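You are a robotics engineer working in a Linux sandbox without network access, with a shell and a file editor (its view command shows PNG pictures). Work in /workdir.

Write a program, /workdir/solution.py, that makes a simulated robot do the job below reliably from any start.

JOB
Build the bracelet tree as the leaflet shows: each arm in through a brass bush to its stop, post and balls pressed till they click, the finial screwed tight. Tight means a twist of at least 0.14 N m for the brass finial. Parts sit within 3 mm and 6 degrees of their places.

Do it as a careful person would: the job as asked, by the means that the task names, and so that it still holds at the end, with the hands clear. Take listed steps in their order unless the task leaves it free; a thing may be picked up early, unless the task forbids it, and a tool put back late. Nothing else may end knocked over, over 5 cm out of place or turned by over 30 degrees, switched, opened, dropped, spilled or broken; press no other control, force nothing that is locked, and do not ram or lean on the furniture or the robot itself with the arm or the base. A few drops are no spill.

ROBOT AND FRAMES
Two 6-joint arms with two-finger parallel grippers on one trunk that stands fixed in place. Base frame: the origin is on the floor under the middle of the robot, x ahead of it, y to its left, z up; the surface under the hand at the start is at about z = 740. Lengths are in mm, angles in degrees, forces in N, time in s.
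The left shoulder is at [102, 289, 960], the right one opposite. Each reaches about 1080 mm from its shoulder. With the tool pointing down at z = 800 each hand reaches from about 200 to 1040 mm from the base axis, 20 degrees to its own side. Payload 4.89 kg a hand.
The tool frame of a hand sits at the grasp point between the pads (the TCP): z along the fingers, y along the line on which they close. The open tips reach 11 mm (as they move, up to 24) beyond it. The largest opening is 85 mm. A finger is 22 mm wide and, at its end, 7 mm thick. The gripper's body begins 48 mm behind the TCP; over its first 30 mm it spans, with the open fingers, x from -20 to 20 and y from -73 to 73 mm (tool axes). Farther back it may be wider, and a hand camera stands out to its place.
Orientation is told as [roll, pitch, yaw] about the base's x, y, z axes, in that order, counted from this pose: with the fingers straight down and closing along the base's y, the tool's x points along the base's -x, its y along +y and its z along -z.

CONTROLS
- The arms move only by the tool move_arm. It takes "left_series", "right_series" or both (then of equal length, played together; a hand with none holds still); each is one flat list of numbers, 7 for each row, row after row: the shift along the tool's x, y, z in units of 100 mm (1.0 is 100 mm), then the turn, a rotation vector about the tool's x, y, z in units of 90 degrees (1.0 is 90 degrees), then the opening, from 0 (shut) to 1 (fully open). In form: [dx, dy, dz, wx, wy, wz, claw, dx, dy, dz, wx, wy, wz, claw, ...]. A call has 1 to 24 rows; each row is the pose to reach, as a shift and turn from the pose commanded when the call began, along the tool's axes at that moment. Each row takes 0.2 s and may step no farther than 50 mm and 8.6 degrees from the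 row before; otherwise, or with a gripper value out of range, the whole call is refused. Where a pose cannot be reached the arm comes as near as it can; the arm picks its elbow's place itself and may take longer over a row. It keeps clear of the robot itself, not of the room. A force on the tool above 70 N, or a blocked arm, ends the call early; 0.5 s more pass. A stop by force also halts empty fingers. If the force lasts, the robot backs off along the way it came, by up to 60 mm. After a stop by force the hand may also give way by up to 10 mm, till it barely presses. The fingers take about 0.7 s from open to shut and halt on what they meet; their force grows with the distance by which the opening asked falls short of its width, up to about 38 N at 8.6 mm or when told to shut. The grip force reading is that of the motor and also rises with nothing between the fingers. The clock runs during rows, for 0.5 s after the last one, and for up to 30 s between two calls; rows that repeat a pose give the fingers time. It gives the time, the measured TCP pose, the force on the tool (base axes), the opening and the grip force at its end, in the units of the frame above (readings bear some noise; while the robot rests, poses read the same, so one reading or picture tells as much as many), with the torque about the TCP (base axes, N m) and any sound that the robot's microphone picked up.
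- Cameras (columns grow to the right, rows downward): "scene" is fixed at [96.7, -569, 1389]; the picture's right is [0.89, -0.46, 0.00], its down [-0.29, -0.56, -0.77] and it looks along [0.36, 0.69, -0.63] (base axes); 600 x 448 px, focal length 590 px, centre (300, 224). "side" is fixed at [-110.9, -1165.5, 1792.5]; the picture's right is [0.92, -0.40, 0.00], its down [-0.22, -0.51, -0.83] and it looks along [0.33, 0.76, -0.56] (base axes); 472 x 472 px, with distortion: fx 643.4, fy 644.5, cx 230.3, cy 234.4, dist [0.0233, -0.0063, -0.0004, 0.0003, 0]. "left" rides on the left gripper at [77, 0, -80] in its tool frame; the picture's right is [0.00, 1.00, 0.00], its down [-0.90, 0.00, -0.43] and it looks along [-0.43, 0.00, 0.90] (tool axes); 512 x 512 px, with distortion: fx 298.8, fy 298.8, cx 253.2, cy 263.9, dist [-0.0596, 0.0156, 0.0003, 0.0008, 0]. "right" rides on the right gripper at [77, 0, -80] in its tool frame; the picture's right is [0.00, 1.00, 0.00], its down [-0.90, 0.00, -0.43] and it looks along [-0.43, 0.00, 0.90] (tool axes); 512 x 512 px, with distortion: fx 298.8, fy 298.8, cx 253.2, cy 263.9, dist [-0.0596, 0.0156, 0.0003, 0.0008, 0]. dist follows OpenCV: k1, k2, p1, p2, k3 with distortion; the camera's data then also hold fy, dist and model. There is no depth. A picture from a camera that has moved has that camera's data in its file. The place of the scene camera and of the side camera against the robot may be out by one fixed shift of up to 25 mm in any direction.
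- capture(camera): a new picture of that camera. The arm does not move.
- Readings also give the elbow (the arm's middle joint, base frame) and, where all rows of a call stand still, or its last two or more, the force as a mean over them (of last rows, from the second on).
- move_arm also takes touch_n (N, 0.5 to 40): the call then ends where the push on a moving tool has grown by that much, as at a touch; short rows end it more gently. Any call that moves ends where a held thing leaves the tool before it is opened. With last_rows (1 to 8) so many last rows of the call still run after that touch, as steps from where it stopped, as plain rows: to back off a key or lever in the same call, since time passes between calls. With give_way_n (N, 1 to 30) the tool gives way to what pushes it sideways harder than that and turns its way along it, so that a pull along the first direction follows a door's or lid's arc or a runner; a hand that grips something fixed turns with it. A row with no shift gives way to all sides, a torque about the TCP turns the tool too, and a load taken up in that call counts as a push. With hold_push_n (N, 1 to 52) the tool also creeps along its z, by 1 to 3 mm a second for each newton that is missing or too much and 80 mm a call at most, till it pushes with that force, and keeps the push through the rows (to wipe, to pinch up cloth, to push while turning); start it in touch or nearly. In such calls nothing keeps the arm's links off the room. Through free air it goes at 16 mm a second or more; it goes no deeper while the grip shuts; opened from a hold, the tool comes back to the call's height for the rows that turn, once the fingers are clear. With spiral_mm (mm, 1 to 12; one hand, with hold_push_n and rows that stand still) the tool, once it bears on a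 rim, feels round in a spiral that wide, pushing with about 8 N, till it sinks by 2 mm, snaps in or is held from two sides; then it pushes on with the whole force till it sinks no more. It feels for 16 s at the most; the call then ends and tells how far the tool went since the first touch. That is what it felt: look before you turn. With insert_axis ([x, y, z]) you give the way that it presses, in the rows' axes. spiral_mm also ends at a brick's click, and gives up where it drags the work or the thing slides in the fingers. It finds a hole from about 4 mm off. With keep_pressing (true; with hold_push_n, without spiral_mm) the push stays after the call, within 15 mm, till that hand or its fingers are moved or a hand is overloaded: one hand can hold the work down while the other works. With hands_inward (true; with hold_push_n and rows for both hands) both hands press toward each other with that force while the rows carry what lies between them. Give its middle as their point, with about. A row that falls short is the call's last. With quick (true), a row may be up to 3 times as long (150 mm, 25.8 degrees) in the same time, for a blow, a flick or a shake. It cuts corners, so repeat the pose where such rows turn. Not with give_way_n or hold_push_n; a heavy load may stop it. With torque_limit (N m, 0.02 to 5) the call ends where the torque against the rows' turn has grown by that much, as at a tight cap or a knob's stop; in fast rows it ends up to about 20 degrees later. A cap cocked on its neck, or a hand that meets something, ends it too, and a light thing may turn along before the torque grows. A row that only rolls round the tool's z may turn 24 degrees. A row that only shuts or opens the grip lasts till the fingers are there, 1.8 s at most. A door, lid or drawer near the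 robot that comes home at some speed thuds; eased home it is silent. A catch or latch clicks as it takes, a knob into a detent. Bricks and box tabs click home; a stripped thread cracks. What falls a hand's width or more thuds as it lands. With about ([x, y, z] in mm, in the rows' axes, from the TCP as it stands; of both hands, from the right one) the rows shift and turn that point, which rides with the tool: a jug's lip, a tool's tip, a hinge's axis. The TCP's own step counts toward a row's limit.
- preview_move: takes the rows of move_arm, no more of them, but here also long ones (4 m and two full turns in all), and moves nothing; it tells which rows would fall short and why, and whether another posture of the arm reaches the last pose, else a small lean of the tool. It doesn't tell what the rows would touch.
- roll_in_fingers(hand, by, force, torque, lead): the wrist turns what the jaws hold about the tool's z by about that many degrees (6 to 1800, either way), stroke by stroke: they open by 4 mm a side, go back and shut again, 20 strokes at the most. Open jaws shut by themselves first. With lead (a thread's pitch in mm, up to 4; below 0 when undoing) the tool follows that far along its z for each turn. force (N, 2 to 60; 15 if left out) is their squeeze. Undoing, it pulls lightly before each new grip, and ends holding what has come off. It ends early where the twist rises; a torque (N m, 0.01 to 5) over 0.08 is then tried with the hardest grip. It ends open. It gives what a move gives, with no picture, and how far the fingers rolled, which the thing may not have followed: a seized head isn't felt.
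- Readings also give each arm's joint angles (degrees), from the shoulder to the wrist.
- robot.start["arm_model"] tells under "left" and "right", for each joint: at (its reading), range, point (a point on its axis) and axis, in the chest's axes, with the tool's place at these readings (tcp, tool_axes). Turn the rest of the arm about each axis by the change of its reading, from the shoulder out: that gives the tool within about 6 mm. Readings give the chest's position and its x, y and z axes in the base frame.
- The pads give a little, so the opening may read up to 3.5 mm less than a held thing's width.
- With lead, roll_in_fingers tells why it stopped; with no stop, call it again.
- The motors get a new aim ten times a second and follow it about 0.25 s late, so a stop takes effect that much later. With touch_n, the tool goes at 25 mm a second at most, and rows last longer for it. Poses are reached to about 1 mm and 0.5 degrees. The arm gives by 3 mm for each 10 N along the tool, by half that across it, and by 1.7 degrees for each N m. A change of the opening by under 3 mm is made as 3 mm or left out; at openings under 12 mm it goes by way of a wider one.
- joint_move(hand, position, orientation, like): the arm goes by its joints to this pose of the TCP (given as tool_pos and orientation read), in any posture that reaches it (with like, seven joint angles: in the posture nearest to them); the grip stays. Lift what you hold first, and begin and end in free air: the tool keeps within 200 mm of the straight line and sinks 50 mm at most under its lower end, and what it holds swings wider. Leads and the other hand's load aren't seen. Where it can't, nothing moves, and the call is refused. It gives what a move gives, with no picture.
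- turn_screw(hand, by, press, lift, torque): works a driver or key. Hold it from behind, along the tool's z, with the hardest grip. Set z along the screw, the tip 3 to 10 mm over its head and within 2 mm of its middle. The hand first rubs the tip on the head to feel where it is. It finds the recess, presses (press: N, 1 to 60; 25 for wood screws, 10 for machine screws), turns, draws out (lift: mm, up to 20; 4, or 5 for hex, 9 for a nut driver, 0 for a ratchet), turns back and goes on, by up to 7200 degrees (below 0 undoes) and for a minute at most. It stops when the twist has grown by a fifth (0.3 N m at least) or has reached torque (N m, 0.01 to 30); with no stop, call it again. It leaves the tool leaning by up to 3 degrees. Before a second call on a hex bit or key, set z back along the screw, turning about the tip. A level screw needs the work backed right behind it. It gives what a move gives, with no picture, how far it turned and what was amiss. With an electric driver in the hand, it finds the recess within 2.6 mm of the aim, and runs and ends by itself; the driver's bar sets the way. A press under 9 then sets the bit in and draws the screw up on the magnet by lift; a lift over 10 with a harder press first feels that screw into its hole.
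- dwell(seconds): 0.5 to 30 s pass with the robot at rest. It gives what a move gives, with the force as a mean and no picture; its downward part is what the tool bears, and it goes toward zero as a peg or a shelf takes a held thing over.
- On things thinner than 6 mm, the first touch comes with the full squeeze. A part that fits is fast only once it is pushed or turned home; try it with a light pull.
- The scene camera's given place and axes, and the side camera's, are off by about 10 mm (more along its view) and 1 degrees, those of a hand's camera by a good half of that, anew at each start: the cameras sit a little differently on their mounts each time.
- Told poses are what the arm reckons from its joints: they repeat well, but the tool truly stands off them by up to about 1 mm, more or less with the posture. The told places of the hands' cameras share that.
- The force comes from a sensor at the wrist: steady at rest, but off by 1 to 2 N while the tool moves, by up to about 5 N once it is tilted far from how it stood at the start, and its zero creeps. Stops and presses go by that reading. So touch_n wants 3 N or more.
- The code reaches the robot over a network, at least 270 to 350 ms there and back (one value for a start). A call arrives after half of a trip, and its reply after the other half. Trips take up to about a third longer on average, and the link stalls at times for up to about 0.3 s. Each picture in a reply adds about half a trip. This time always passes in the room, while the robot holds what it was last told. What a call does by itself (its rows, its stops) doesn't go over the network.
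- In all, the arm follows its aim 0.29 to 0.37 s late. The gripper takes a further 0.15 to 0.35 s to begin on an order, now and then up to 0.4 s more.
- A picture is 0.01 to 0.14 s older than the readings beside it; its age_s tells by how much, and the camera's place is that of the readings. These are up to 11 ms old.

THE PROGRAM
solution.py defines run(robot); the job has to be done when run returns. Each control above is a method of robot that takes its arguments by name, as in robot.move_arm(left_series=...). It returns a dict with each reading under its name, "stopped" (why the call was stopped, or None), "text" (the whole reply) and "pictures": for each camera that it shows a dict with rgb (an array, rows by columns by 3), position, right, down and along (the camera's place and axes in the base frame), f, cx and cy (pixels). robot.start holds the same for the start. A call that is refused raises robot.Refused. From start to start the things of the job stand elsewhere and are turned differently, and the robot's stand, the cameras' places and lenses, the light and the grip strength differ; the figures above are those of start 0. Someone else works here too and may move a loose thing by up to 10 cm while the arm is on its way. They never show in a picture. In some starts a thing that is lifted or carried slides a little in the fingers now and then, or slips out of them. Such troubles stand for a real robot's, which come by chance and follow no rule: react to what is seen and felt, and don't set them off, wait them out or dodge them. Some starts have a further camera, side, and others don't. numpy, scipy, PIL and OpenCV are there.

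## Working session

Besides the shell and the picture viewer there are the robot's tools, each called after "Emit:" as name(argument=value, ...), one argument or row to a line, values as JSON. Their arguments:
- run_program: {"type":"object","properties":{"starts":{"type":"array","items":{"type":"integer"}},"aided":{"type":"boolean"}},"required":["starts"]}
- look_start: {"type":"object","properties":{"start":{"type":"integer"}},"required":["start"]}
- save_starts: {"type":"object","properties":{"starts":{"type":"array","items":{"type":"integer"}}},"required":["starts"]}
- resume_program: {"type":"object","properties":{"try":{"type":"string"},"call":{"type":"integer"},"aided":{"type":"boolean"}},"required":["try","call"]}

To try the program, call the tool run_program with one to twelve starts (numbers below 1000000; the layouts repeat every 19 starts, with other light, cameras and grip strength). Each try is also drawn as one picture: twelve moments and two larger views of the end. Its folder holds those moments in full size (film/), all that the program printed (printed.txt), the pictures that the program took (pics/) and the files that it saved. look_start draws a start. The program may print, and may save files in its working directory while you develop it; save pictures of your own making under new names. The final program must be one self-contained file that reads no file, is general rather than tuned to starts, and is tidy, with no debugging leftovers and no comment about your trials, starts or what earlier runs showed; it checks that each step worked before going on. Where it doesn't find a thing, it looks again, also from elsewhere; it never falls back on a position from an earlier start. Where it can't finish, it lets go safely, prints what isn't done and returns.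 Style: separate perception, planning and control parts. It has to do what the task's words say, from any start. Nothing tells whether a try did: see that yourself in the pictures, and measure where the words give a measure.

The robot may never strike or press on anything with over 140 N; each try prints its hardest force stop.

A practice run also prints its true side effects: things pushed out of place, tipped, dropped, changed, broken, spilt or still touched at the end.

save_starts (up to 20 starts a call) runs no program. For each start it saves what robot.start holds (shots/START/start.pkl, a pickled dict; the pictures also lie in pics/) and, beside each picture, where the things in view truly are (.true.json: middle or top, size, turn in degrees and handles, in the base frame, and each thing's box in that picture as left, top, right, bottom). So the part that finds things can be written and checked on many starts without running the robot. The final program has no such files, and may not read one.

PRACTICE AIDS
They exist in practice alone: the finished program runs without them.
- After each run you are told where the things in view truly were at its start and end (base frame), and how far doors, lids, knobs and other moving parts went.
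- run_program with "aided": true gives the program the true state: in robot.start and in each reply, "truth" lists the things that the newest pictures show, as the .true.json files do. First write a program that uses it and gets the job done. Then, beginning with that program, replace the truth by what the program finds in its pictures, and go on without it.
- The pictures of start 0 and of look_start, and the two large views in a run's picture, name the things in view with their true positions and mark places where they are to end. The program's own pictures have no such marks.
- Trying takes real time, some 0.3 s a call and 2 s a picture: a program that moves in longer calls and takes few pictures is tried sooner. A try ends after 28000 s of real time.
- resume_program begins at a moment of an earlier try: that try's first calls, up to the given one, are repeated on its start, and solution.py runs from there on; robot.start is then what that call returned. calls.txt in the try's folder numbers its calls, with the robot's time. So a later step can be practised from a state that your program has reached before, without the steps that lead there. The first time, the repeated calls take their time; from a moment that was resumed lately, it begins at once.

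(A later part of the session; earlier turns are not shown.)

View /workdir/runs/033_start100/film.png

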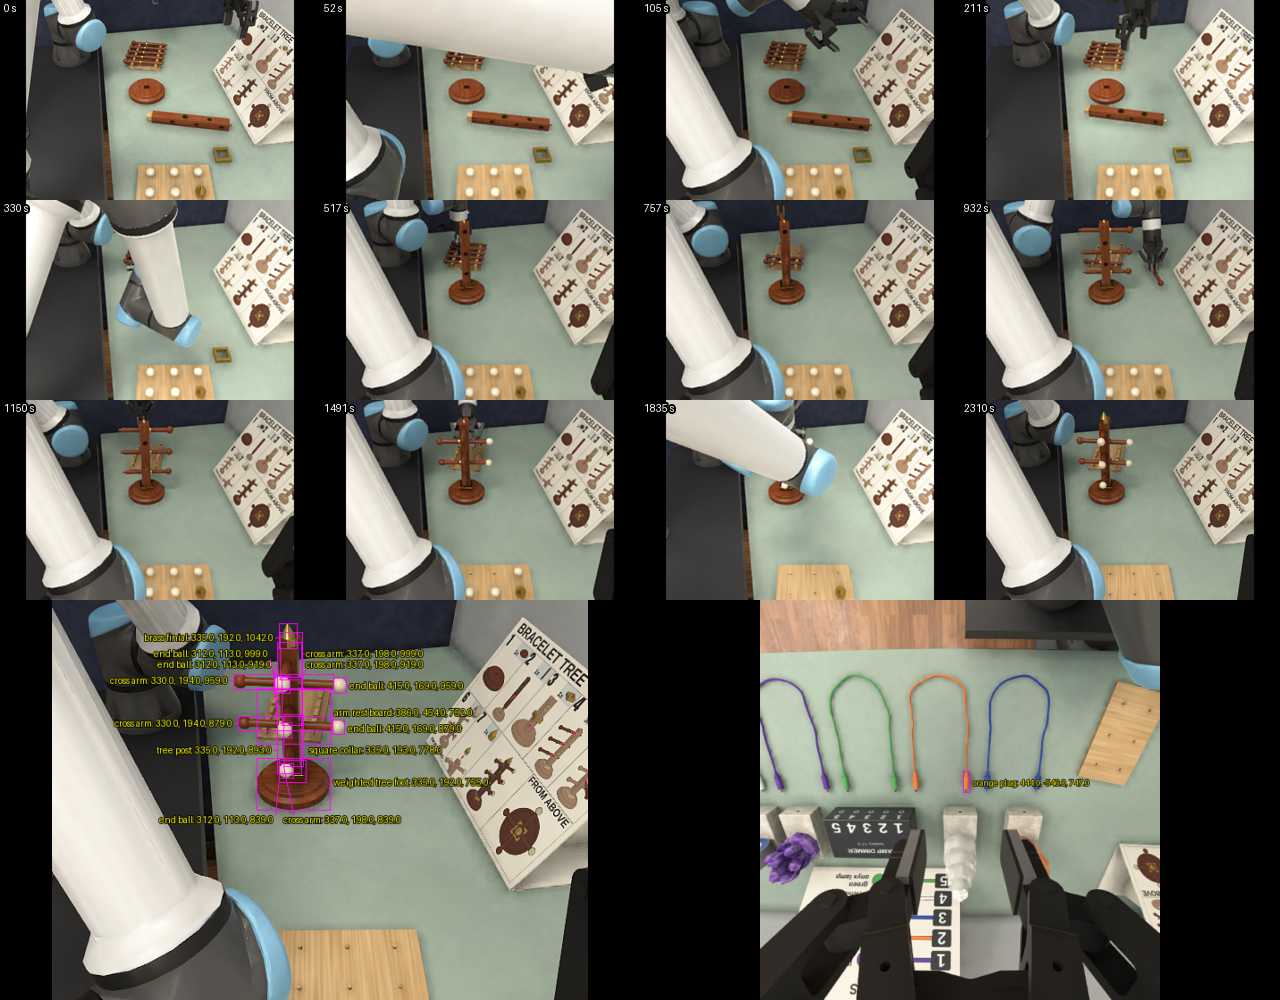

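```bash
cd /workdir && ls runs/033_start100 runs/033_start100/film | head -40; cat runs/033_start100/printed.txt
```

```text
runs/033_start100:
calls.txt
film
film.png
pics
printed.txt
solution.py

runs/033_start100/film:
00_0s.png
01_52s.png
02_105s.png
03_211s.png
04_330s.png
05_517s.png
06_757s.png
07_932s.png
08_1150s.png
09_1491s.png
10_1835s.png
11_2310s.png
setback: the fingers met something above the post
the bracelet tree is built
```

View /workdir/runs/033_start101/film.png

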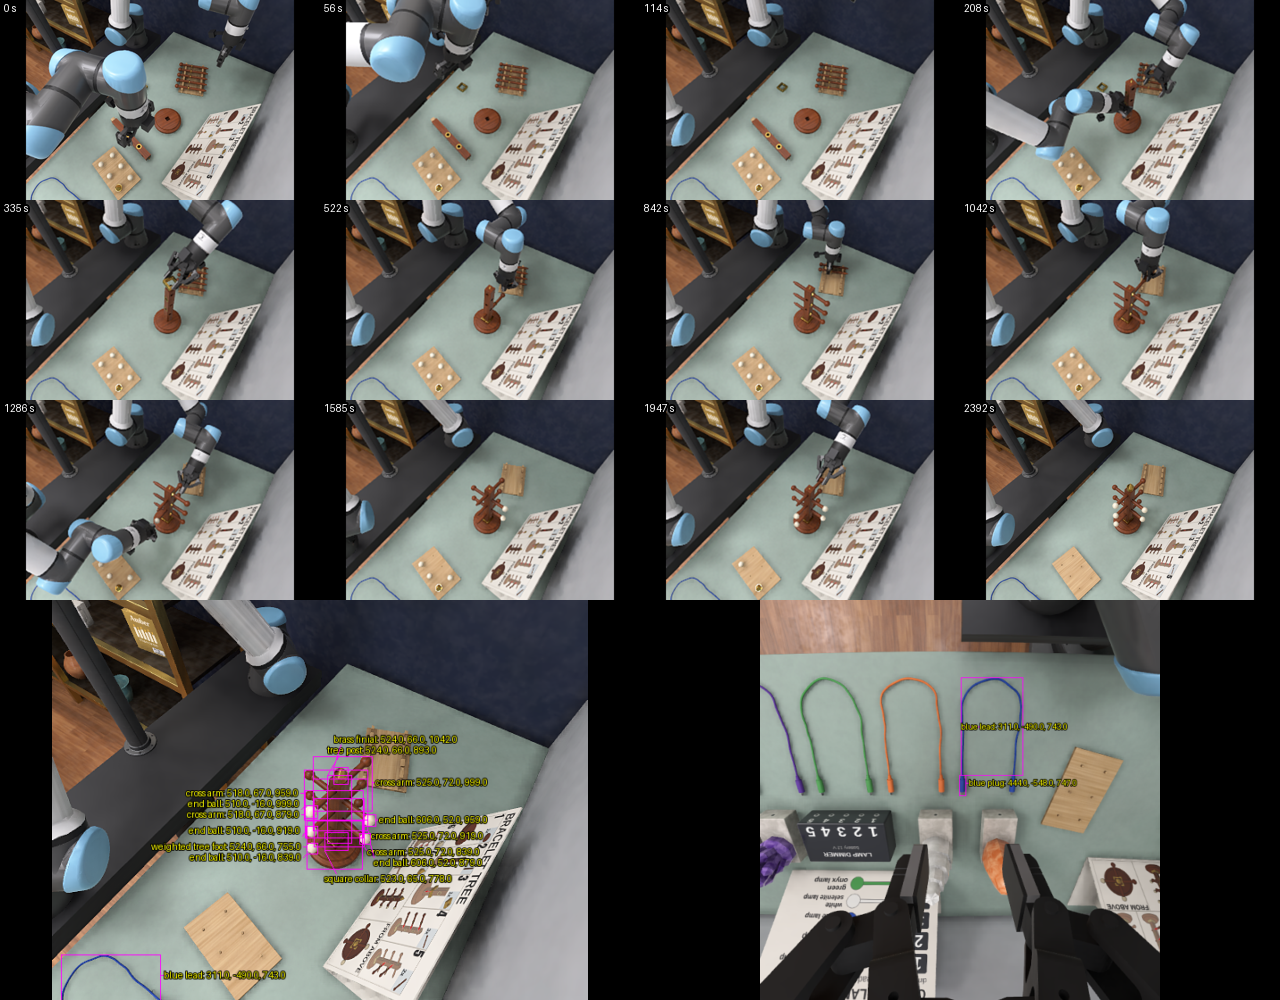

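View /workdir/runs/033_start102/film.png

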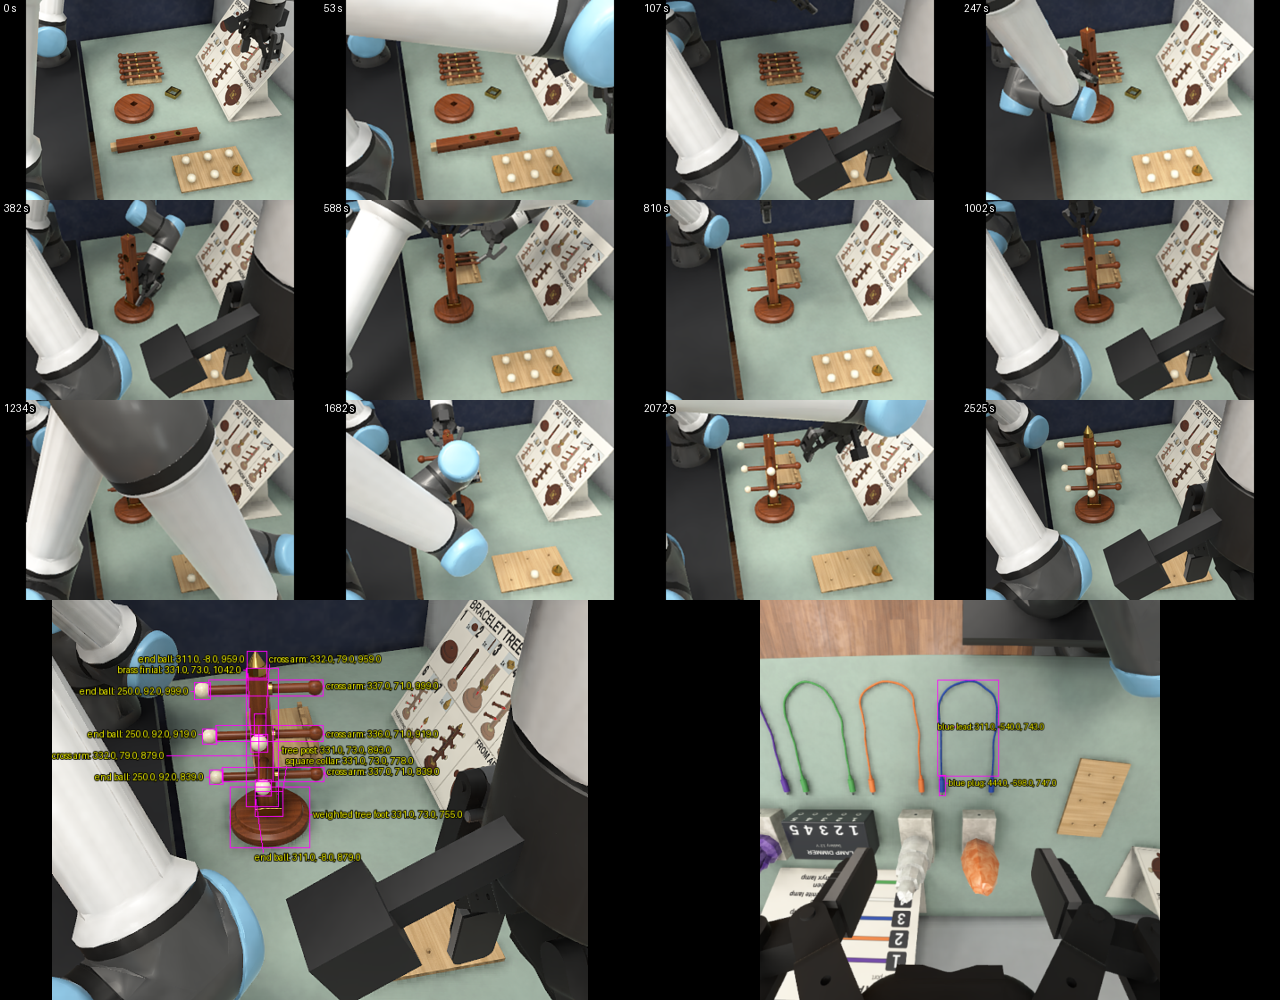

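View /workdir/runs/033_start103/film.png

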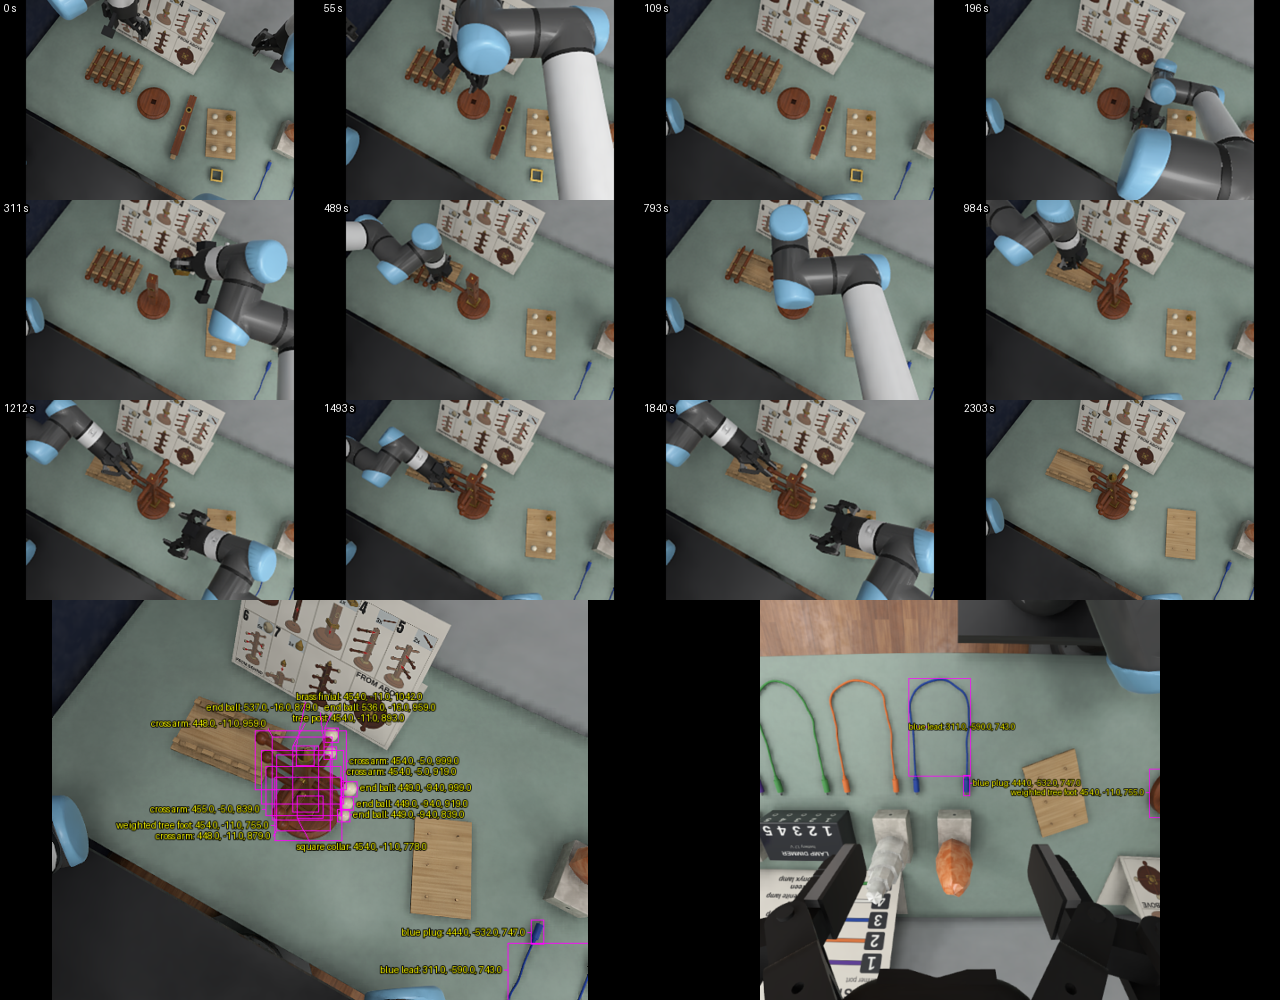

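```bash
cd /workdir && head -c 1500 runs/033_start100/calls.txt; echo; for s in 100 101 102 103; do echo == $s; grep -c . runs/033_start$s/calls.txt; grep -n -i -E "roll_in|snap|click|thud|crack" runs/033_start$s/calls.txt | cut -c1-220 | head -30; done
```

```text
1 2.0 s move_arm
2 4.2 s move_arm
3 5.9 s move_arm
4 7.2 s move_arm
5 7.6 s preview_move
6 12.0 s move_arm
7 12.4 s preview_move
8 17.8 s move_arm
9 18.1 s capture
10 18.6 s preview_move
11 20.8 s move_arm
12 21.1 s capture
13 21.7 s preview_move
14 24.0 s move_arm
15 24.3 s capture
16 24.9 s preview_move
17 27.6 s move_arm
18 27.9 s capture
19 28.4 s preview_move
20 31.4 s move_arm
21 31.7 s capture
22 32.3 s preview_move
23 35.0 s move_arm
24 35.4 s capture
25 35.9 s preview_move
26 38.0 s move_arm
27 38.4 s capture
28 38.9 s preview_move
29 41.5 s move_arm
30 41.8 s preview_move
31 45.6 s move_arm
32 45.9 s capture
33 46.4 s preview_move
34 48.6 s move_arm
35 48.9 s capture
36 49.4 s preview_move
37 51.8 s move_arm
38 52.2 s capture
39 52.7 s preview_move
40 55.4 s move_arm
41 55.8 s capture
42 56.3 s preview_move
43 59.2 s move_arm
44 59.6 s capture
45 60.1 s preview_move
46 62.9 s move_arm
47 63.3 s capture
48 63.9 s preview_move
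49 66.0 s move_arm
50 66.3 s capture
51 71.5 s preview_move
52 75.7 s move_arm
53 76.1 s preview_move
54 79.1 s move_arm
55 79.4 s capture
56 79.9 s preview_move
57 84.5 s move_arm
58 84.8 s preview_move
59 87.0 s move_arm
60 87.3 s capture
61 87.8 s preview_move
62 92.0 s move_arm
63 92.3 s capture
64 92.8 s preview_move
65 96.5 s move_arm
66 96.9 s capture
67 97.4 s preview_move
68 101.8 s move_arm
69 102.1 s preview_move
70 105.2 s move_arm
71 105.5 s capture
72 106.1 s preview_move
73 110.4 s move_arm
74 110.8 s preview_move
75 112.7 s move_
== 100
1188
1151:1151 2138.7 s roll_in_fingers
1152:1152 2201.6 s roll_in_fingers
1153:1153 2236.2 s roll_in_fingers
== 101
1267
1227:1227 2218.1 s roll_in_fingers
1228:1228 2282.2 s roll_in_fingers
1229:1229 2307.7 s roll_in_fingers
== 102
1272
1184:1184 2253.5 s roll_in_fingers
1185:1185 2318.3 s roll_in_fingers
1186:1186 2353.4 s roll_in_fingers
== 103
1178
1129:1129 2102.7 s roll_in_fingers
1130:1130 2167.4 s roll_in_fingers
1131:1131 2202.7 s roll_in_fingers
```

Emit:
run_program(
  starts=[104,105,106,107],
)

```text
start 104: the program ran to its end; ended at 2595 s after 1296 calls; force stops 0; side effects: none; picture: runs/034_start104/film.png
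truly, at the start (base frame, mm): weighted tree foot middle [459.0, 75.0, 755.0], turned 156.0 degrees; square collar middle [267.0, -11.0, 748.0], turned 79.0 degrees; cross arm middle [412.0, 449.0, 765.0], turned -87.0 degrees; cross arm middle [414.0, 407.0, 765.0], turned -87.0 degrees; cross arm middle [417.0, 365.0, 765.0], turned -87.0 degrees; cross arm middle [419.0, 324.0, 765.0], turned -87.0 degrees; cross arm middle [421.0, 281.0, 765.0], turned -87.0 degrees; tree post middle [434.0, -93.0, 755.0], turned -92.0 degrees; end ball middle [312.0, -195.0, 758.0], turned -97.0 degrees; end ball middle [304.0, -255.0, 758.0], turned -97.0 degrees; end ball middle [376.0, -203.0, 758.0], turned -97.0 degrees; end ball middle [369.0, -262.0, 758.0], turned -97.0 degrees; end ball middle [441.0, -211.0, 758.0], turned -97.0 degrees; brass finial middle [433.0, -270.0, 765.0], turned -97.0 degrees; leaflet middle [758.0, 43.0, 873.0], turned -86.0 degrees; knob board middle [372.0, -233.0, 747.0], turned -97.0 degrees
truly, at the end (base frame, mm): weighted tree foot middle [458.0, 74.0, 755.0], turned -11.0 degrees; square collar middle [457.0, 74.0, 778.0], turned 79.0 degrees; cross arm middle [451.0, 76.0, 959.0], turned -101.0 degrees; cross arm middle [451.0, 76.0, 879.0], turned -101.0 degrees; cross arm middle [459.0, 81.0, 999.0], turned 169.0 degrees; cross arm middle [459.0, 81.0, 919.0], turned 169.0 degrees; cross arm middle [459.0, 80.0, 839.0], turned 169.0 degrees; tree post middle [458.0, 74.0, 893.0], turned -101.0 degrees; end ball middle [441.0, -7.0, 839.0], turned -11.0 degrees; end ball middle [442.0, -7.0, 999.0], turned 169.0 degrees; end ball middle [538.0, 58.0, 959.0], turned 79.0 degrees; end ball middle [442.0, -7.0, 919.0], turned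 -11.0 degrees; end ball middle [538.0, 58.0, 879.0], turned 79.0 degrees; brass finial middle [458.0, 74.0, 1042.0], turned -55.0 degrees; blue lead middle [311.0, -540.0, 743.0]; blue plug middle [444.0, -598.0, 747.0], turned -90.0 degrees
setback: the ball slipped out of the right hand
setback: the ball slipped out of the right hand
the bracelet tree is built

start 105: the program ran to its end; ended at 2497 s after 1266 calls; force stops 0; side effects: none; picture: runs/034_start105/film.png
truly, at the start (base frame, mm): weighted tree foot middle [528.0, 210.0, 755.0], turned 10.0 degrees; square collar middle [275.0, 232.0, 748.0], turned -109.0 degrees; cross arm middle [384.0, 537.0, 765.0], turned -88.0 degrees; cross arm middle [385.0, 495.0, 765.0], turned -88.0 degrees; cross arm middle [386.0, 453.0, 765.0], turned -88.0 degrees; cross arm middle [387.0, 412.0, 765.0], turned -88.0 degrees; cross arm middle [389.0, 369.0, 765.0], turned -88.0 degrees; tree post middle [345.0, -16.0, 755.0], turned -101.0 degrees; end ball middle [334.0, -188.0, 758.0], turned -86.0 degrees; end ball middle [338.0, -248.0, 758.0], turned -86.0 degrees; end ball middle [399.0, -184.0, 758.0], turned -86.0 degrees; end ball middle [403.0, -244.0, 758.0], turned -86.0 degrees; end ball middle [464.0, -180.0, 758.0], turned -86.0 degrees; brass finial middle [468.0, -240.0, 765.0], turned -86.0 degrees; arm rest board middle [393.0, 454.0, 752.0], turned -88.0 degrees; leaflet middle [738.0, 135.0, 873.0], turned -92.0 degrees
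truly, at the end (base frame, mm): weighted tree foot middle [528.0, 211.0, 755.0], turned -94.0 degrees; square collar middle [528.0, 211.0, 778.0], turned 86.0 degrees; cross arm middle [528.0, 217.0, 959.0], turned 176.0 degrees; cross arm middle [529.0, 217.0, 879.0], turned 176.0 degrees; cross arm middle [534.0, 210.0, 999.0], turned 86.0 degrees; cross arm middle [534.0, 211.0, 919.0], turned 86.0 degrees; cross arm middle [534.0, 211.0, 839.0], turned 86.0 degrees; tree post middle [528.0, 211.0, 893.0], turned 176.0 degrees; end ball middle [446.0, 217.0, 839.0], turned -94.0 degrees; end ball middle [446.0, 216.0, 999.0], turned -94.0 degrees; end ball middle [523.0, 128.0, 959.0], turned -4.0 degrees; end ball middle [446.0, 217.0, 919.0], turned -94.0 degrees; end ball middle [523.0, 128.0, 879.0], turned -4.0 degrees; brass finial middle [528.0, 211.0, 1042.0], turned -124.0 degrees; orange plug middle [444.0, -546.0, 747.0], turned -90.0 degrees; arm rest board middle [393.0, 452.0, 752.0], turned -88.0 degrees
setback: arms had slid back from their stops
the bracelet tree is built

start 106: the program ran to its end; ended at 2521 s after 1320 calls; force stops 0; side effects: none; picture: runs/034_start106/film.png
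truly, at the start (base frame, mm): weighted tree foot middle [481.0, 47.0, 755.0], turned -150.0 degrees; square collar middle [295.0, -48.0, 748.0], turned -66.0 degrees; cross arm middle [328.0, 421.0, 765.0], turned -69.0 degrees; cross arm middle [343.0, 382.0, 765.0], turned -69.0 degrees; cross arm middle [359.0, 343.0, 765.0], turned -69.0 degrees; cross arm middle [374.0, 305.0, 765.0], turned -69.0 degrees; cross arm middle [389.0, 265.0, 765.0], turned -69.0 degrees; tree post middle [443.0, -165.0, 755.0], turned -84.0 degrees; end ball middle [357.0, -263.0, 758.0], turned -109.0 degrees; end ball middle [338.0, -320.0, 758.0], turned -109.0 degrees; end ball middle [418.0, -284.0, 758.0], turned -109.0 degrees; end ball middle [399.0, -341.0, 758.0], turned -109.0 degrees; end ball middle [480.0, -305.0, 758.0], turned -109.0 degrees; brass finial middle [461.0, -361.0, 765.0], turned -109.0 degrees; knob board middle [409.0, -312.0, 747.0], turned -109.0 degrees; leaflet middle [737.0, 147.0, 873.0], turned -86.0 degrees
truly, at the end (base frame, mm): weighted tree foot middle [481.0, 49.0, 755.0], turned 83.0 degrees; square collar middle [481.0, 49.0, 778.0], turned 173.0 degrees; cross arm middle [475.0, 50.0, 959.0], turned -97.0 degrees; cross arm middle [475.0, 50.0, 879.0], turned -97.0 degrees; cross arm middle [482.0, 55.0, 999.0], turned 173.0 degrees; cross arm middle [482.0, 55.0, 919.0], turned 173.0 degrees; cross arm middle [482.0, 55.0, 839.0], turned 173.0 degrees; tree post middle [481.0, 49.0, 893.0], turned -97.0 degrees; end ball middle [564.0, 39.0, 879.0], turned 83.0 degrees; end ball middle [471.0, -33.0, 919.0], turned -7.0 degrees; end ball middle [564.0, 39.0, 959.0], turned 83.0 degrees; end ball middle [471.0, -33.0, 999.0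], turned -7.0 degrees; end ball middle [471.0, -33.0, 839.0], turned -7.0 degrees; brass finial middle [481.0, 49.0, 1042.0], turned -35.0 degrees; blue lead middle [311.0, -540.0, 743.0]; blue plug middle [444.0, -598.0, 747.0], turned -90.0 degrees
setback: the ball met the pin off its hole
the bracelet tree is built

start 107: the program ran to its end; ended at 2281 s after 1160 calls; force stops 0; side effects: none; picture: runs/034_start107/film.png
truly, at the start (base frame, mm): weighted tree foot middle [497.0, -56.0, 755.0], turned 21.0 degrees; square collar middle [357.0, -17.0, 748.0], turned 36.0 degrees; cross arm middle [549.0, 296.0, 765.0], turned -95.0 degrees; cross arm middle [545.0, 254.0, 765.0], turned -95.0 degrees; cross arm middle [542.0, 212.0, 765.0], turned -95.0 degrees; cross arm middle [538.0, 171.0, 765.0], turned -95.0 degrees; cross arm middle [534.0, 128.0, 765.0], turned -95.0 degrees; tree post middle [418.0, -257.0, 755.0], turned -77.0 degrees; end ball middle [378.0, -365.0, 758.0], turned -103.0 degrees; end ball middle [365.0, -423.0, 758.0], turned -103.0 degrees; end ball middle [442.0, -379.0, 758.0], turned -103.0 degrees; end ball middle [428.0, -438.0, 758.0], turned -103.0 degrees; end ball middle [505.0, -394.0, 758.0], turned -103.0 degrees; brass finial middle [491.0, -453.0, 765.0], turned -103.0 degrees; salt lamp middle [624.0, -611.0, 835.0], turned -90.0 degrees; blue plug middle [494.0, -582.0, 747.0], turned -90.0 degrees
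truly, at the end (base frame, mm): weighted tree foot middle [497.0, -56.0, 755.0], turned -100.0 degrees; square collar middle [497.0, -56.0, 778.0], turned -100.0 degrees; cross arm middle [491.0, -55.0, 959.0], turned -100.0 degrees; cross arm middle [491.0, -55.0, 879.0], turned -100.0 degrees; cross arm middle [498.0, -50.0, 999.0], turned 170.0 degrees; cross arm middle [498.0, -50.0, 919.0], turned 170.0 degrees; cross arm middle [499.0, -49.0, 839.0], turned 170.0 degrees; tree post middle [497.0, -56.0, 893.0], turned -100.0 degrees; end ball middle [579.0, -71.0, 959.0], turned 80.0 degrees; end ball middle [483.0, -138.0, 999.0], turned -10.0 degrees; end ball middle [579.0, -71.0, 879.0], turned 80.0 degrees; end ball middle [483.0, -137.0, 919.0], turned -10.0 degrees; end ball middle [483.0, -137.0, 839.0], turned -10.0 degrees; brass finial middle [497.0, -56.0, 1042.0], turned -175.0 degrees; blue lead middle [361.0, -640.0, 743.0]
setback: the post slipped out of the right hand
setback: the finial slipped out of the right hand
setback: the finial slipped out of the right hand
the bracelet tree is built
```

```bash
cd /workdir && diff <(cat src/*.py) solution.py && echo same; ls runs | tail -10; for s in 104 105 106 107; do echo == $s; cat runs/034_start$s/printed.txt; done
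```

```text
same
032_start51
032_start54
033_start100
033_start101
033_start102
033_start103
034_start104
034_start105
034_start106
034_start107
== 104
setback: the ball slipped out of the right hand
setback: the ball slipped out of the right hand
the bracelet tree is built
== 105
setback: arms had slid back from their stops
the bracelet tree is built
== 106
setback: the ball met the pin off its hole
the bracelet tree is built
== 107
setback: the post slipped out of the right hand
setback: the finial slipped out of the right hand
setback: the finial slipped out of the right hand
the bracelet tree is built
```

View /workdir/runs/034_start104/film.png

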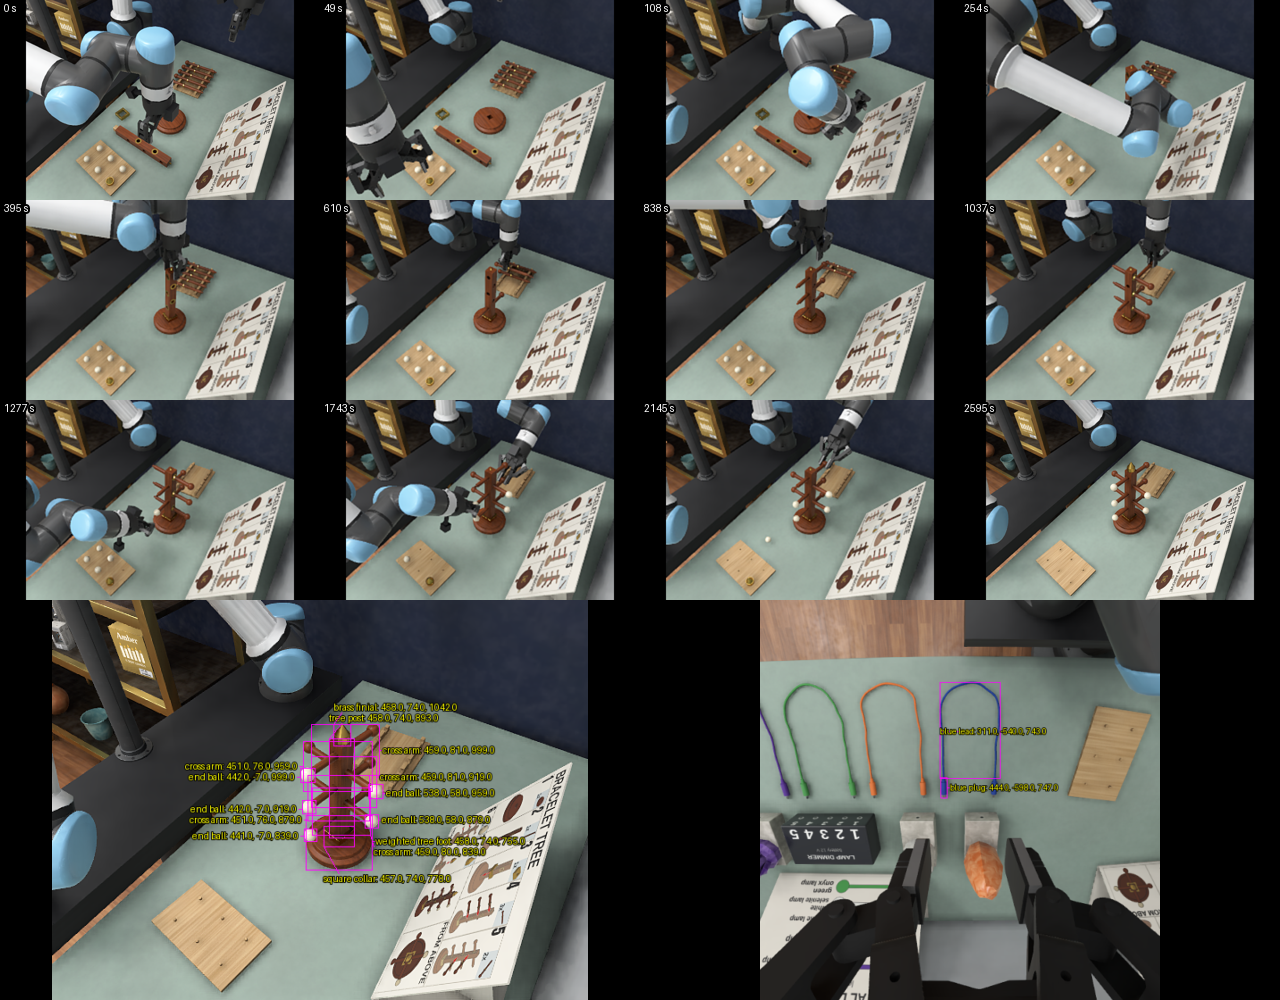

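View /workdir/runs/034_start107/film.png

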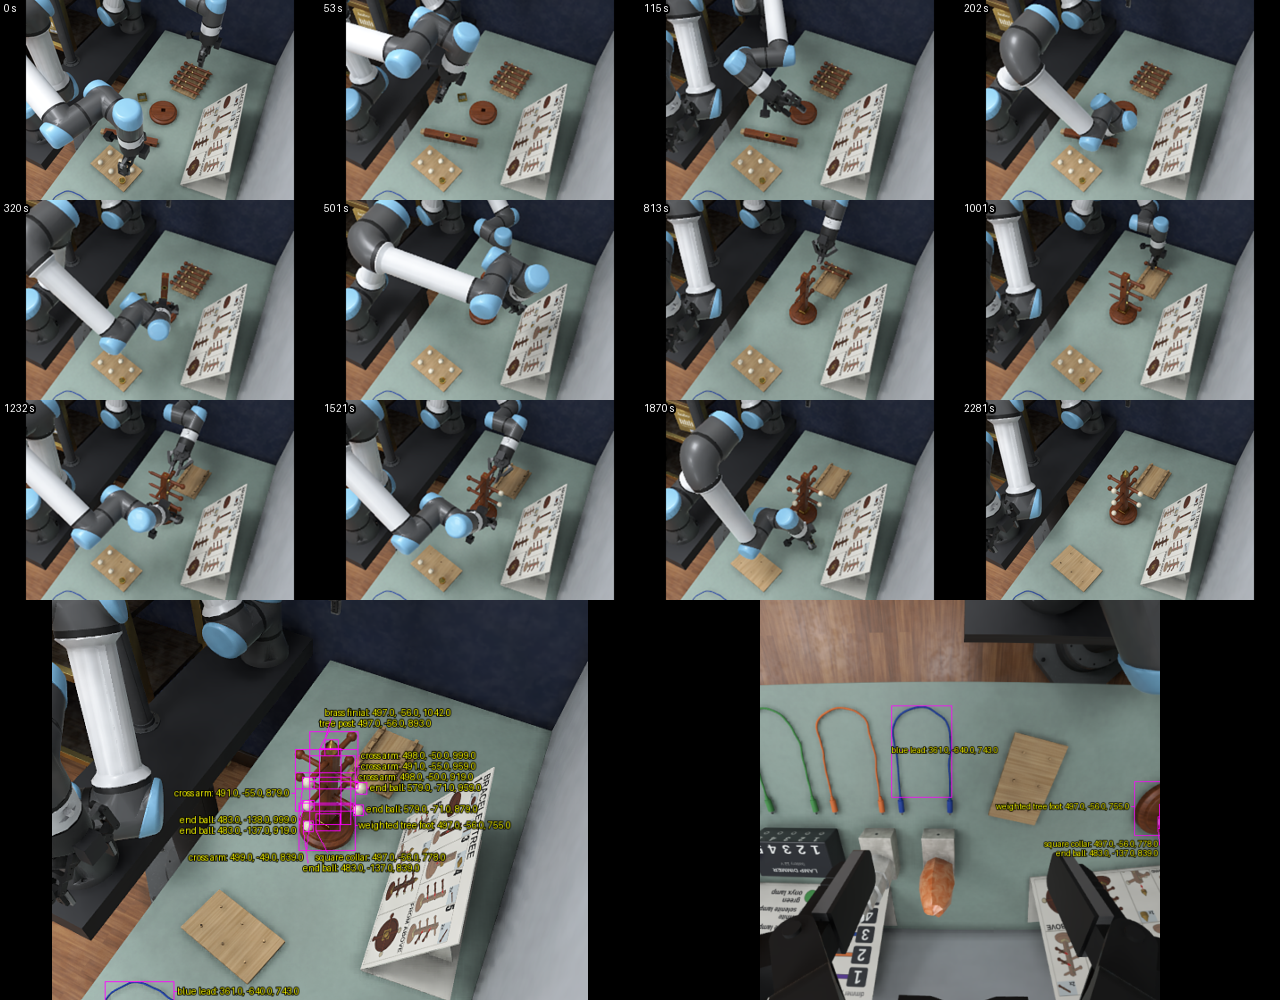

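View /workdir/runs/034_start105/film.png

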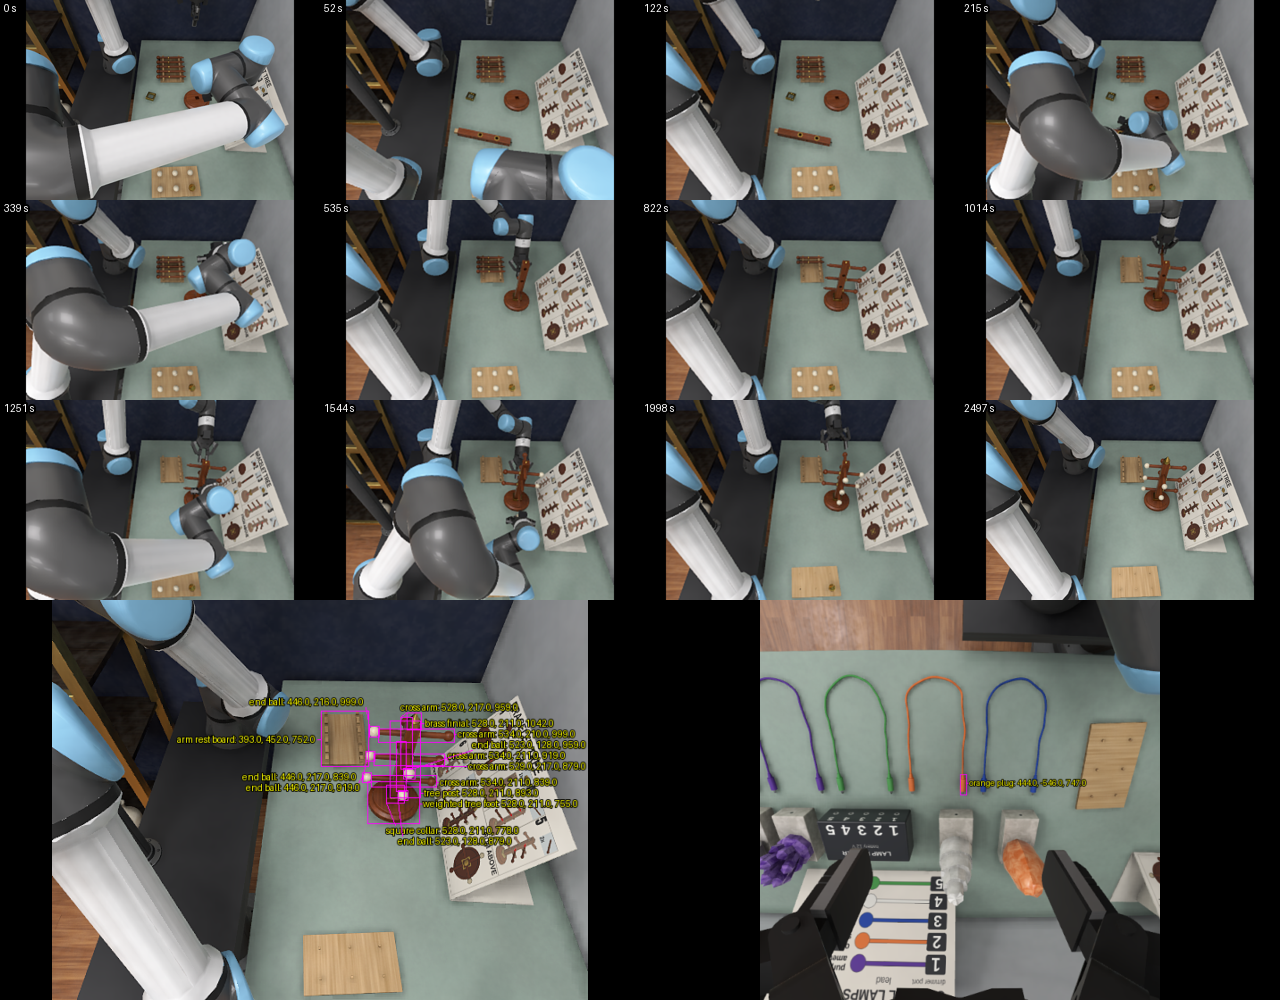

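View /workdir/runs/034_start106/film.png

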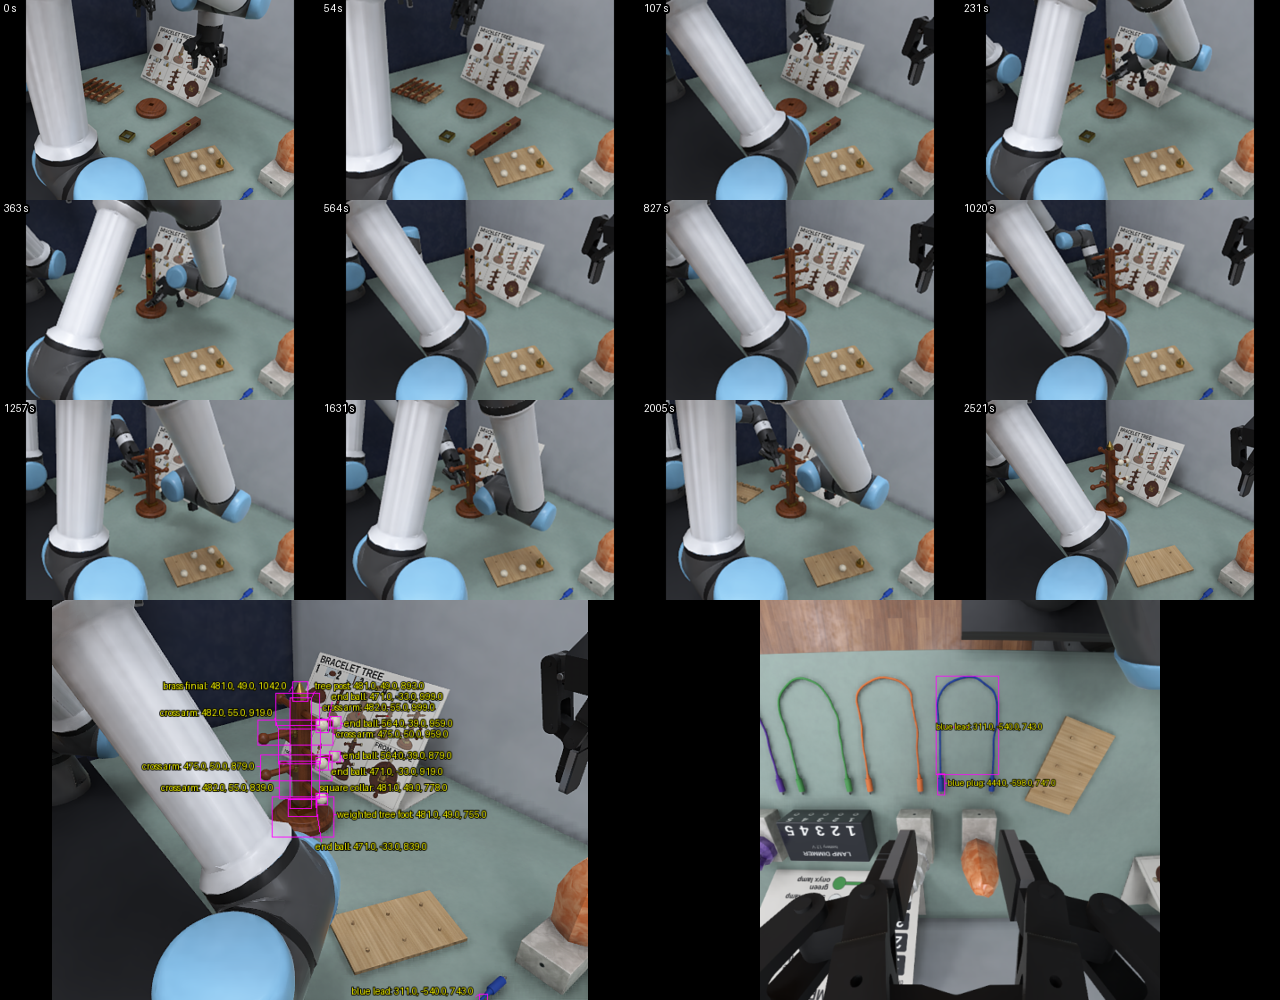

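```bash
cd /workdir && grep -n "finial" src/70_job.py | head -60
```

```text
178:        self.foot = self.post = self.finial = None
191:                ("finial screwed tight", self.fit_finial), ("last look", self.finish)]
222:        self.foot, self.post, self.finial = (self.world.loose(s)[0] for s in (FOOT, POST, FINIAL))
508:    def fit_finial(self):
509:        post, finial = self.post, self.finial
510:        if finial not in self.fastened:
511:            self.screw_finial(self.loosen_finial() if finial.carrier is post else self.set_finial())
512:        gap = self.sight.finial_gap(post, finial)
514:            self.fastened.discard(finial)
516:            finial.fall()
517:            raise Setback("the finial fell off the stud")
518:        if finial not in self.fastened:
519:            raise Setback("the finial isn't screwed down")
521:    def screw_finial(self, hand):
525:            self.fastened.add(self.finial)
526:        self.finial.pose = self.post.pose @ pose(Z * POST_HEIGHT)
530:    def set_finial(self):
531:        """Sets the finial on the stud. Returns the hand that grips it."""
532:        post, finial, top, rise = self.post, self.finial, Z * POST_HEIGHT, STUD_LENGTH + 16
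537:            joints = hand.kinematics.inverse(post.pose @ seat @ inverse(finial.offset))
545:                raise Setback("the finial didn't meet the stud")
547:        finial.attach(post)
548:        return hand if gripped else self.loosen_finial()
550:    def loosen_finial(self):
551:        """Undoes a finial that isn't down by a turn. Returns the hand that grips it."""
554:        grasp[2, 3] = self.finial.position[2] + FINIAL_GRIP
```

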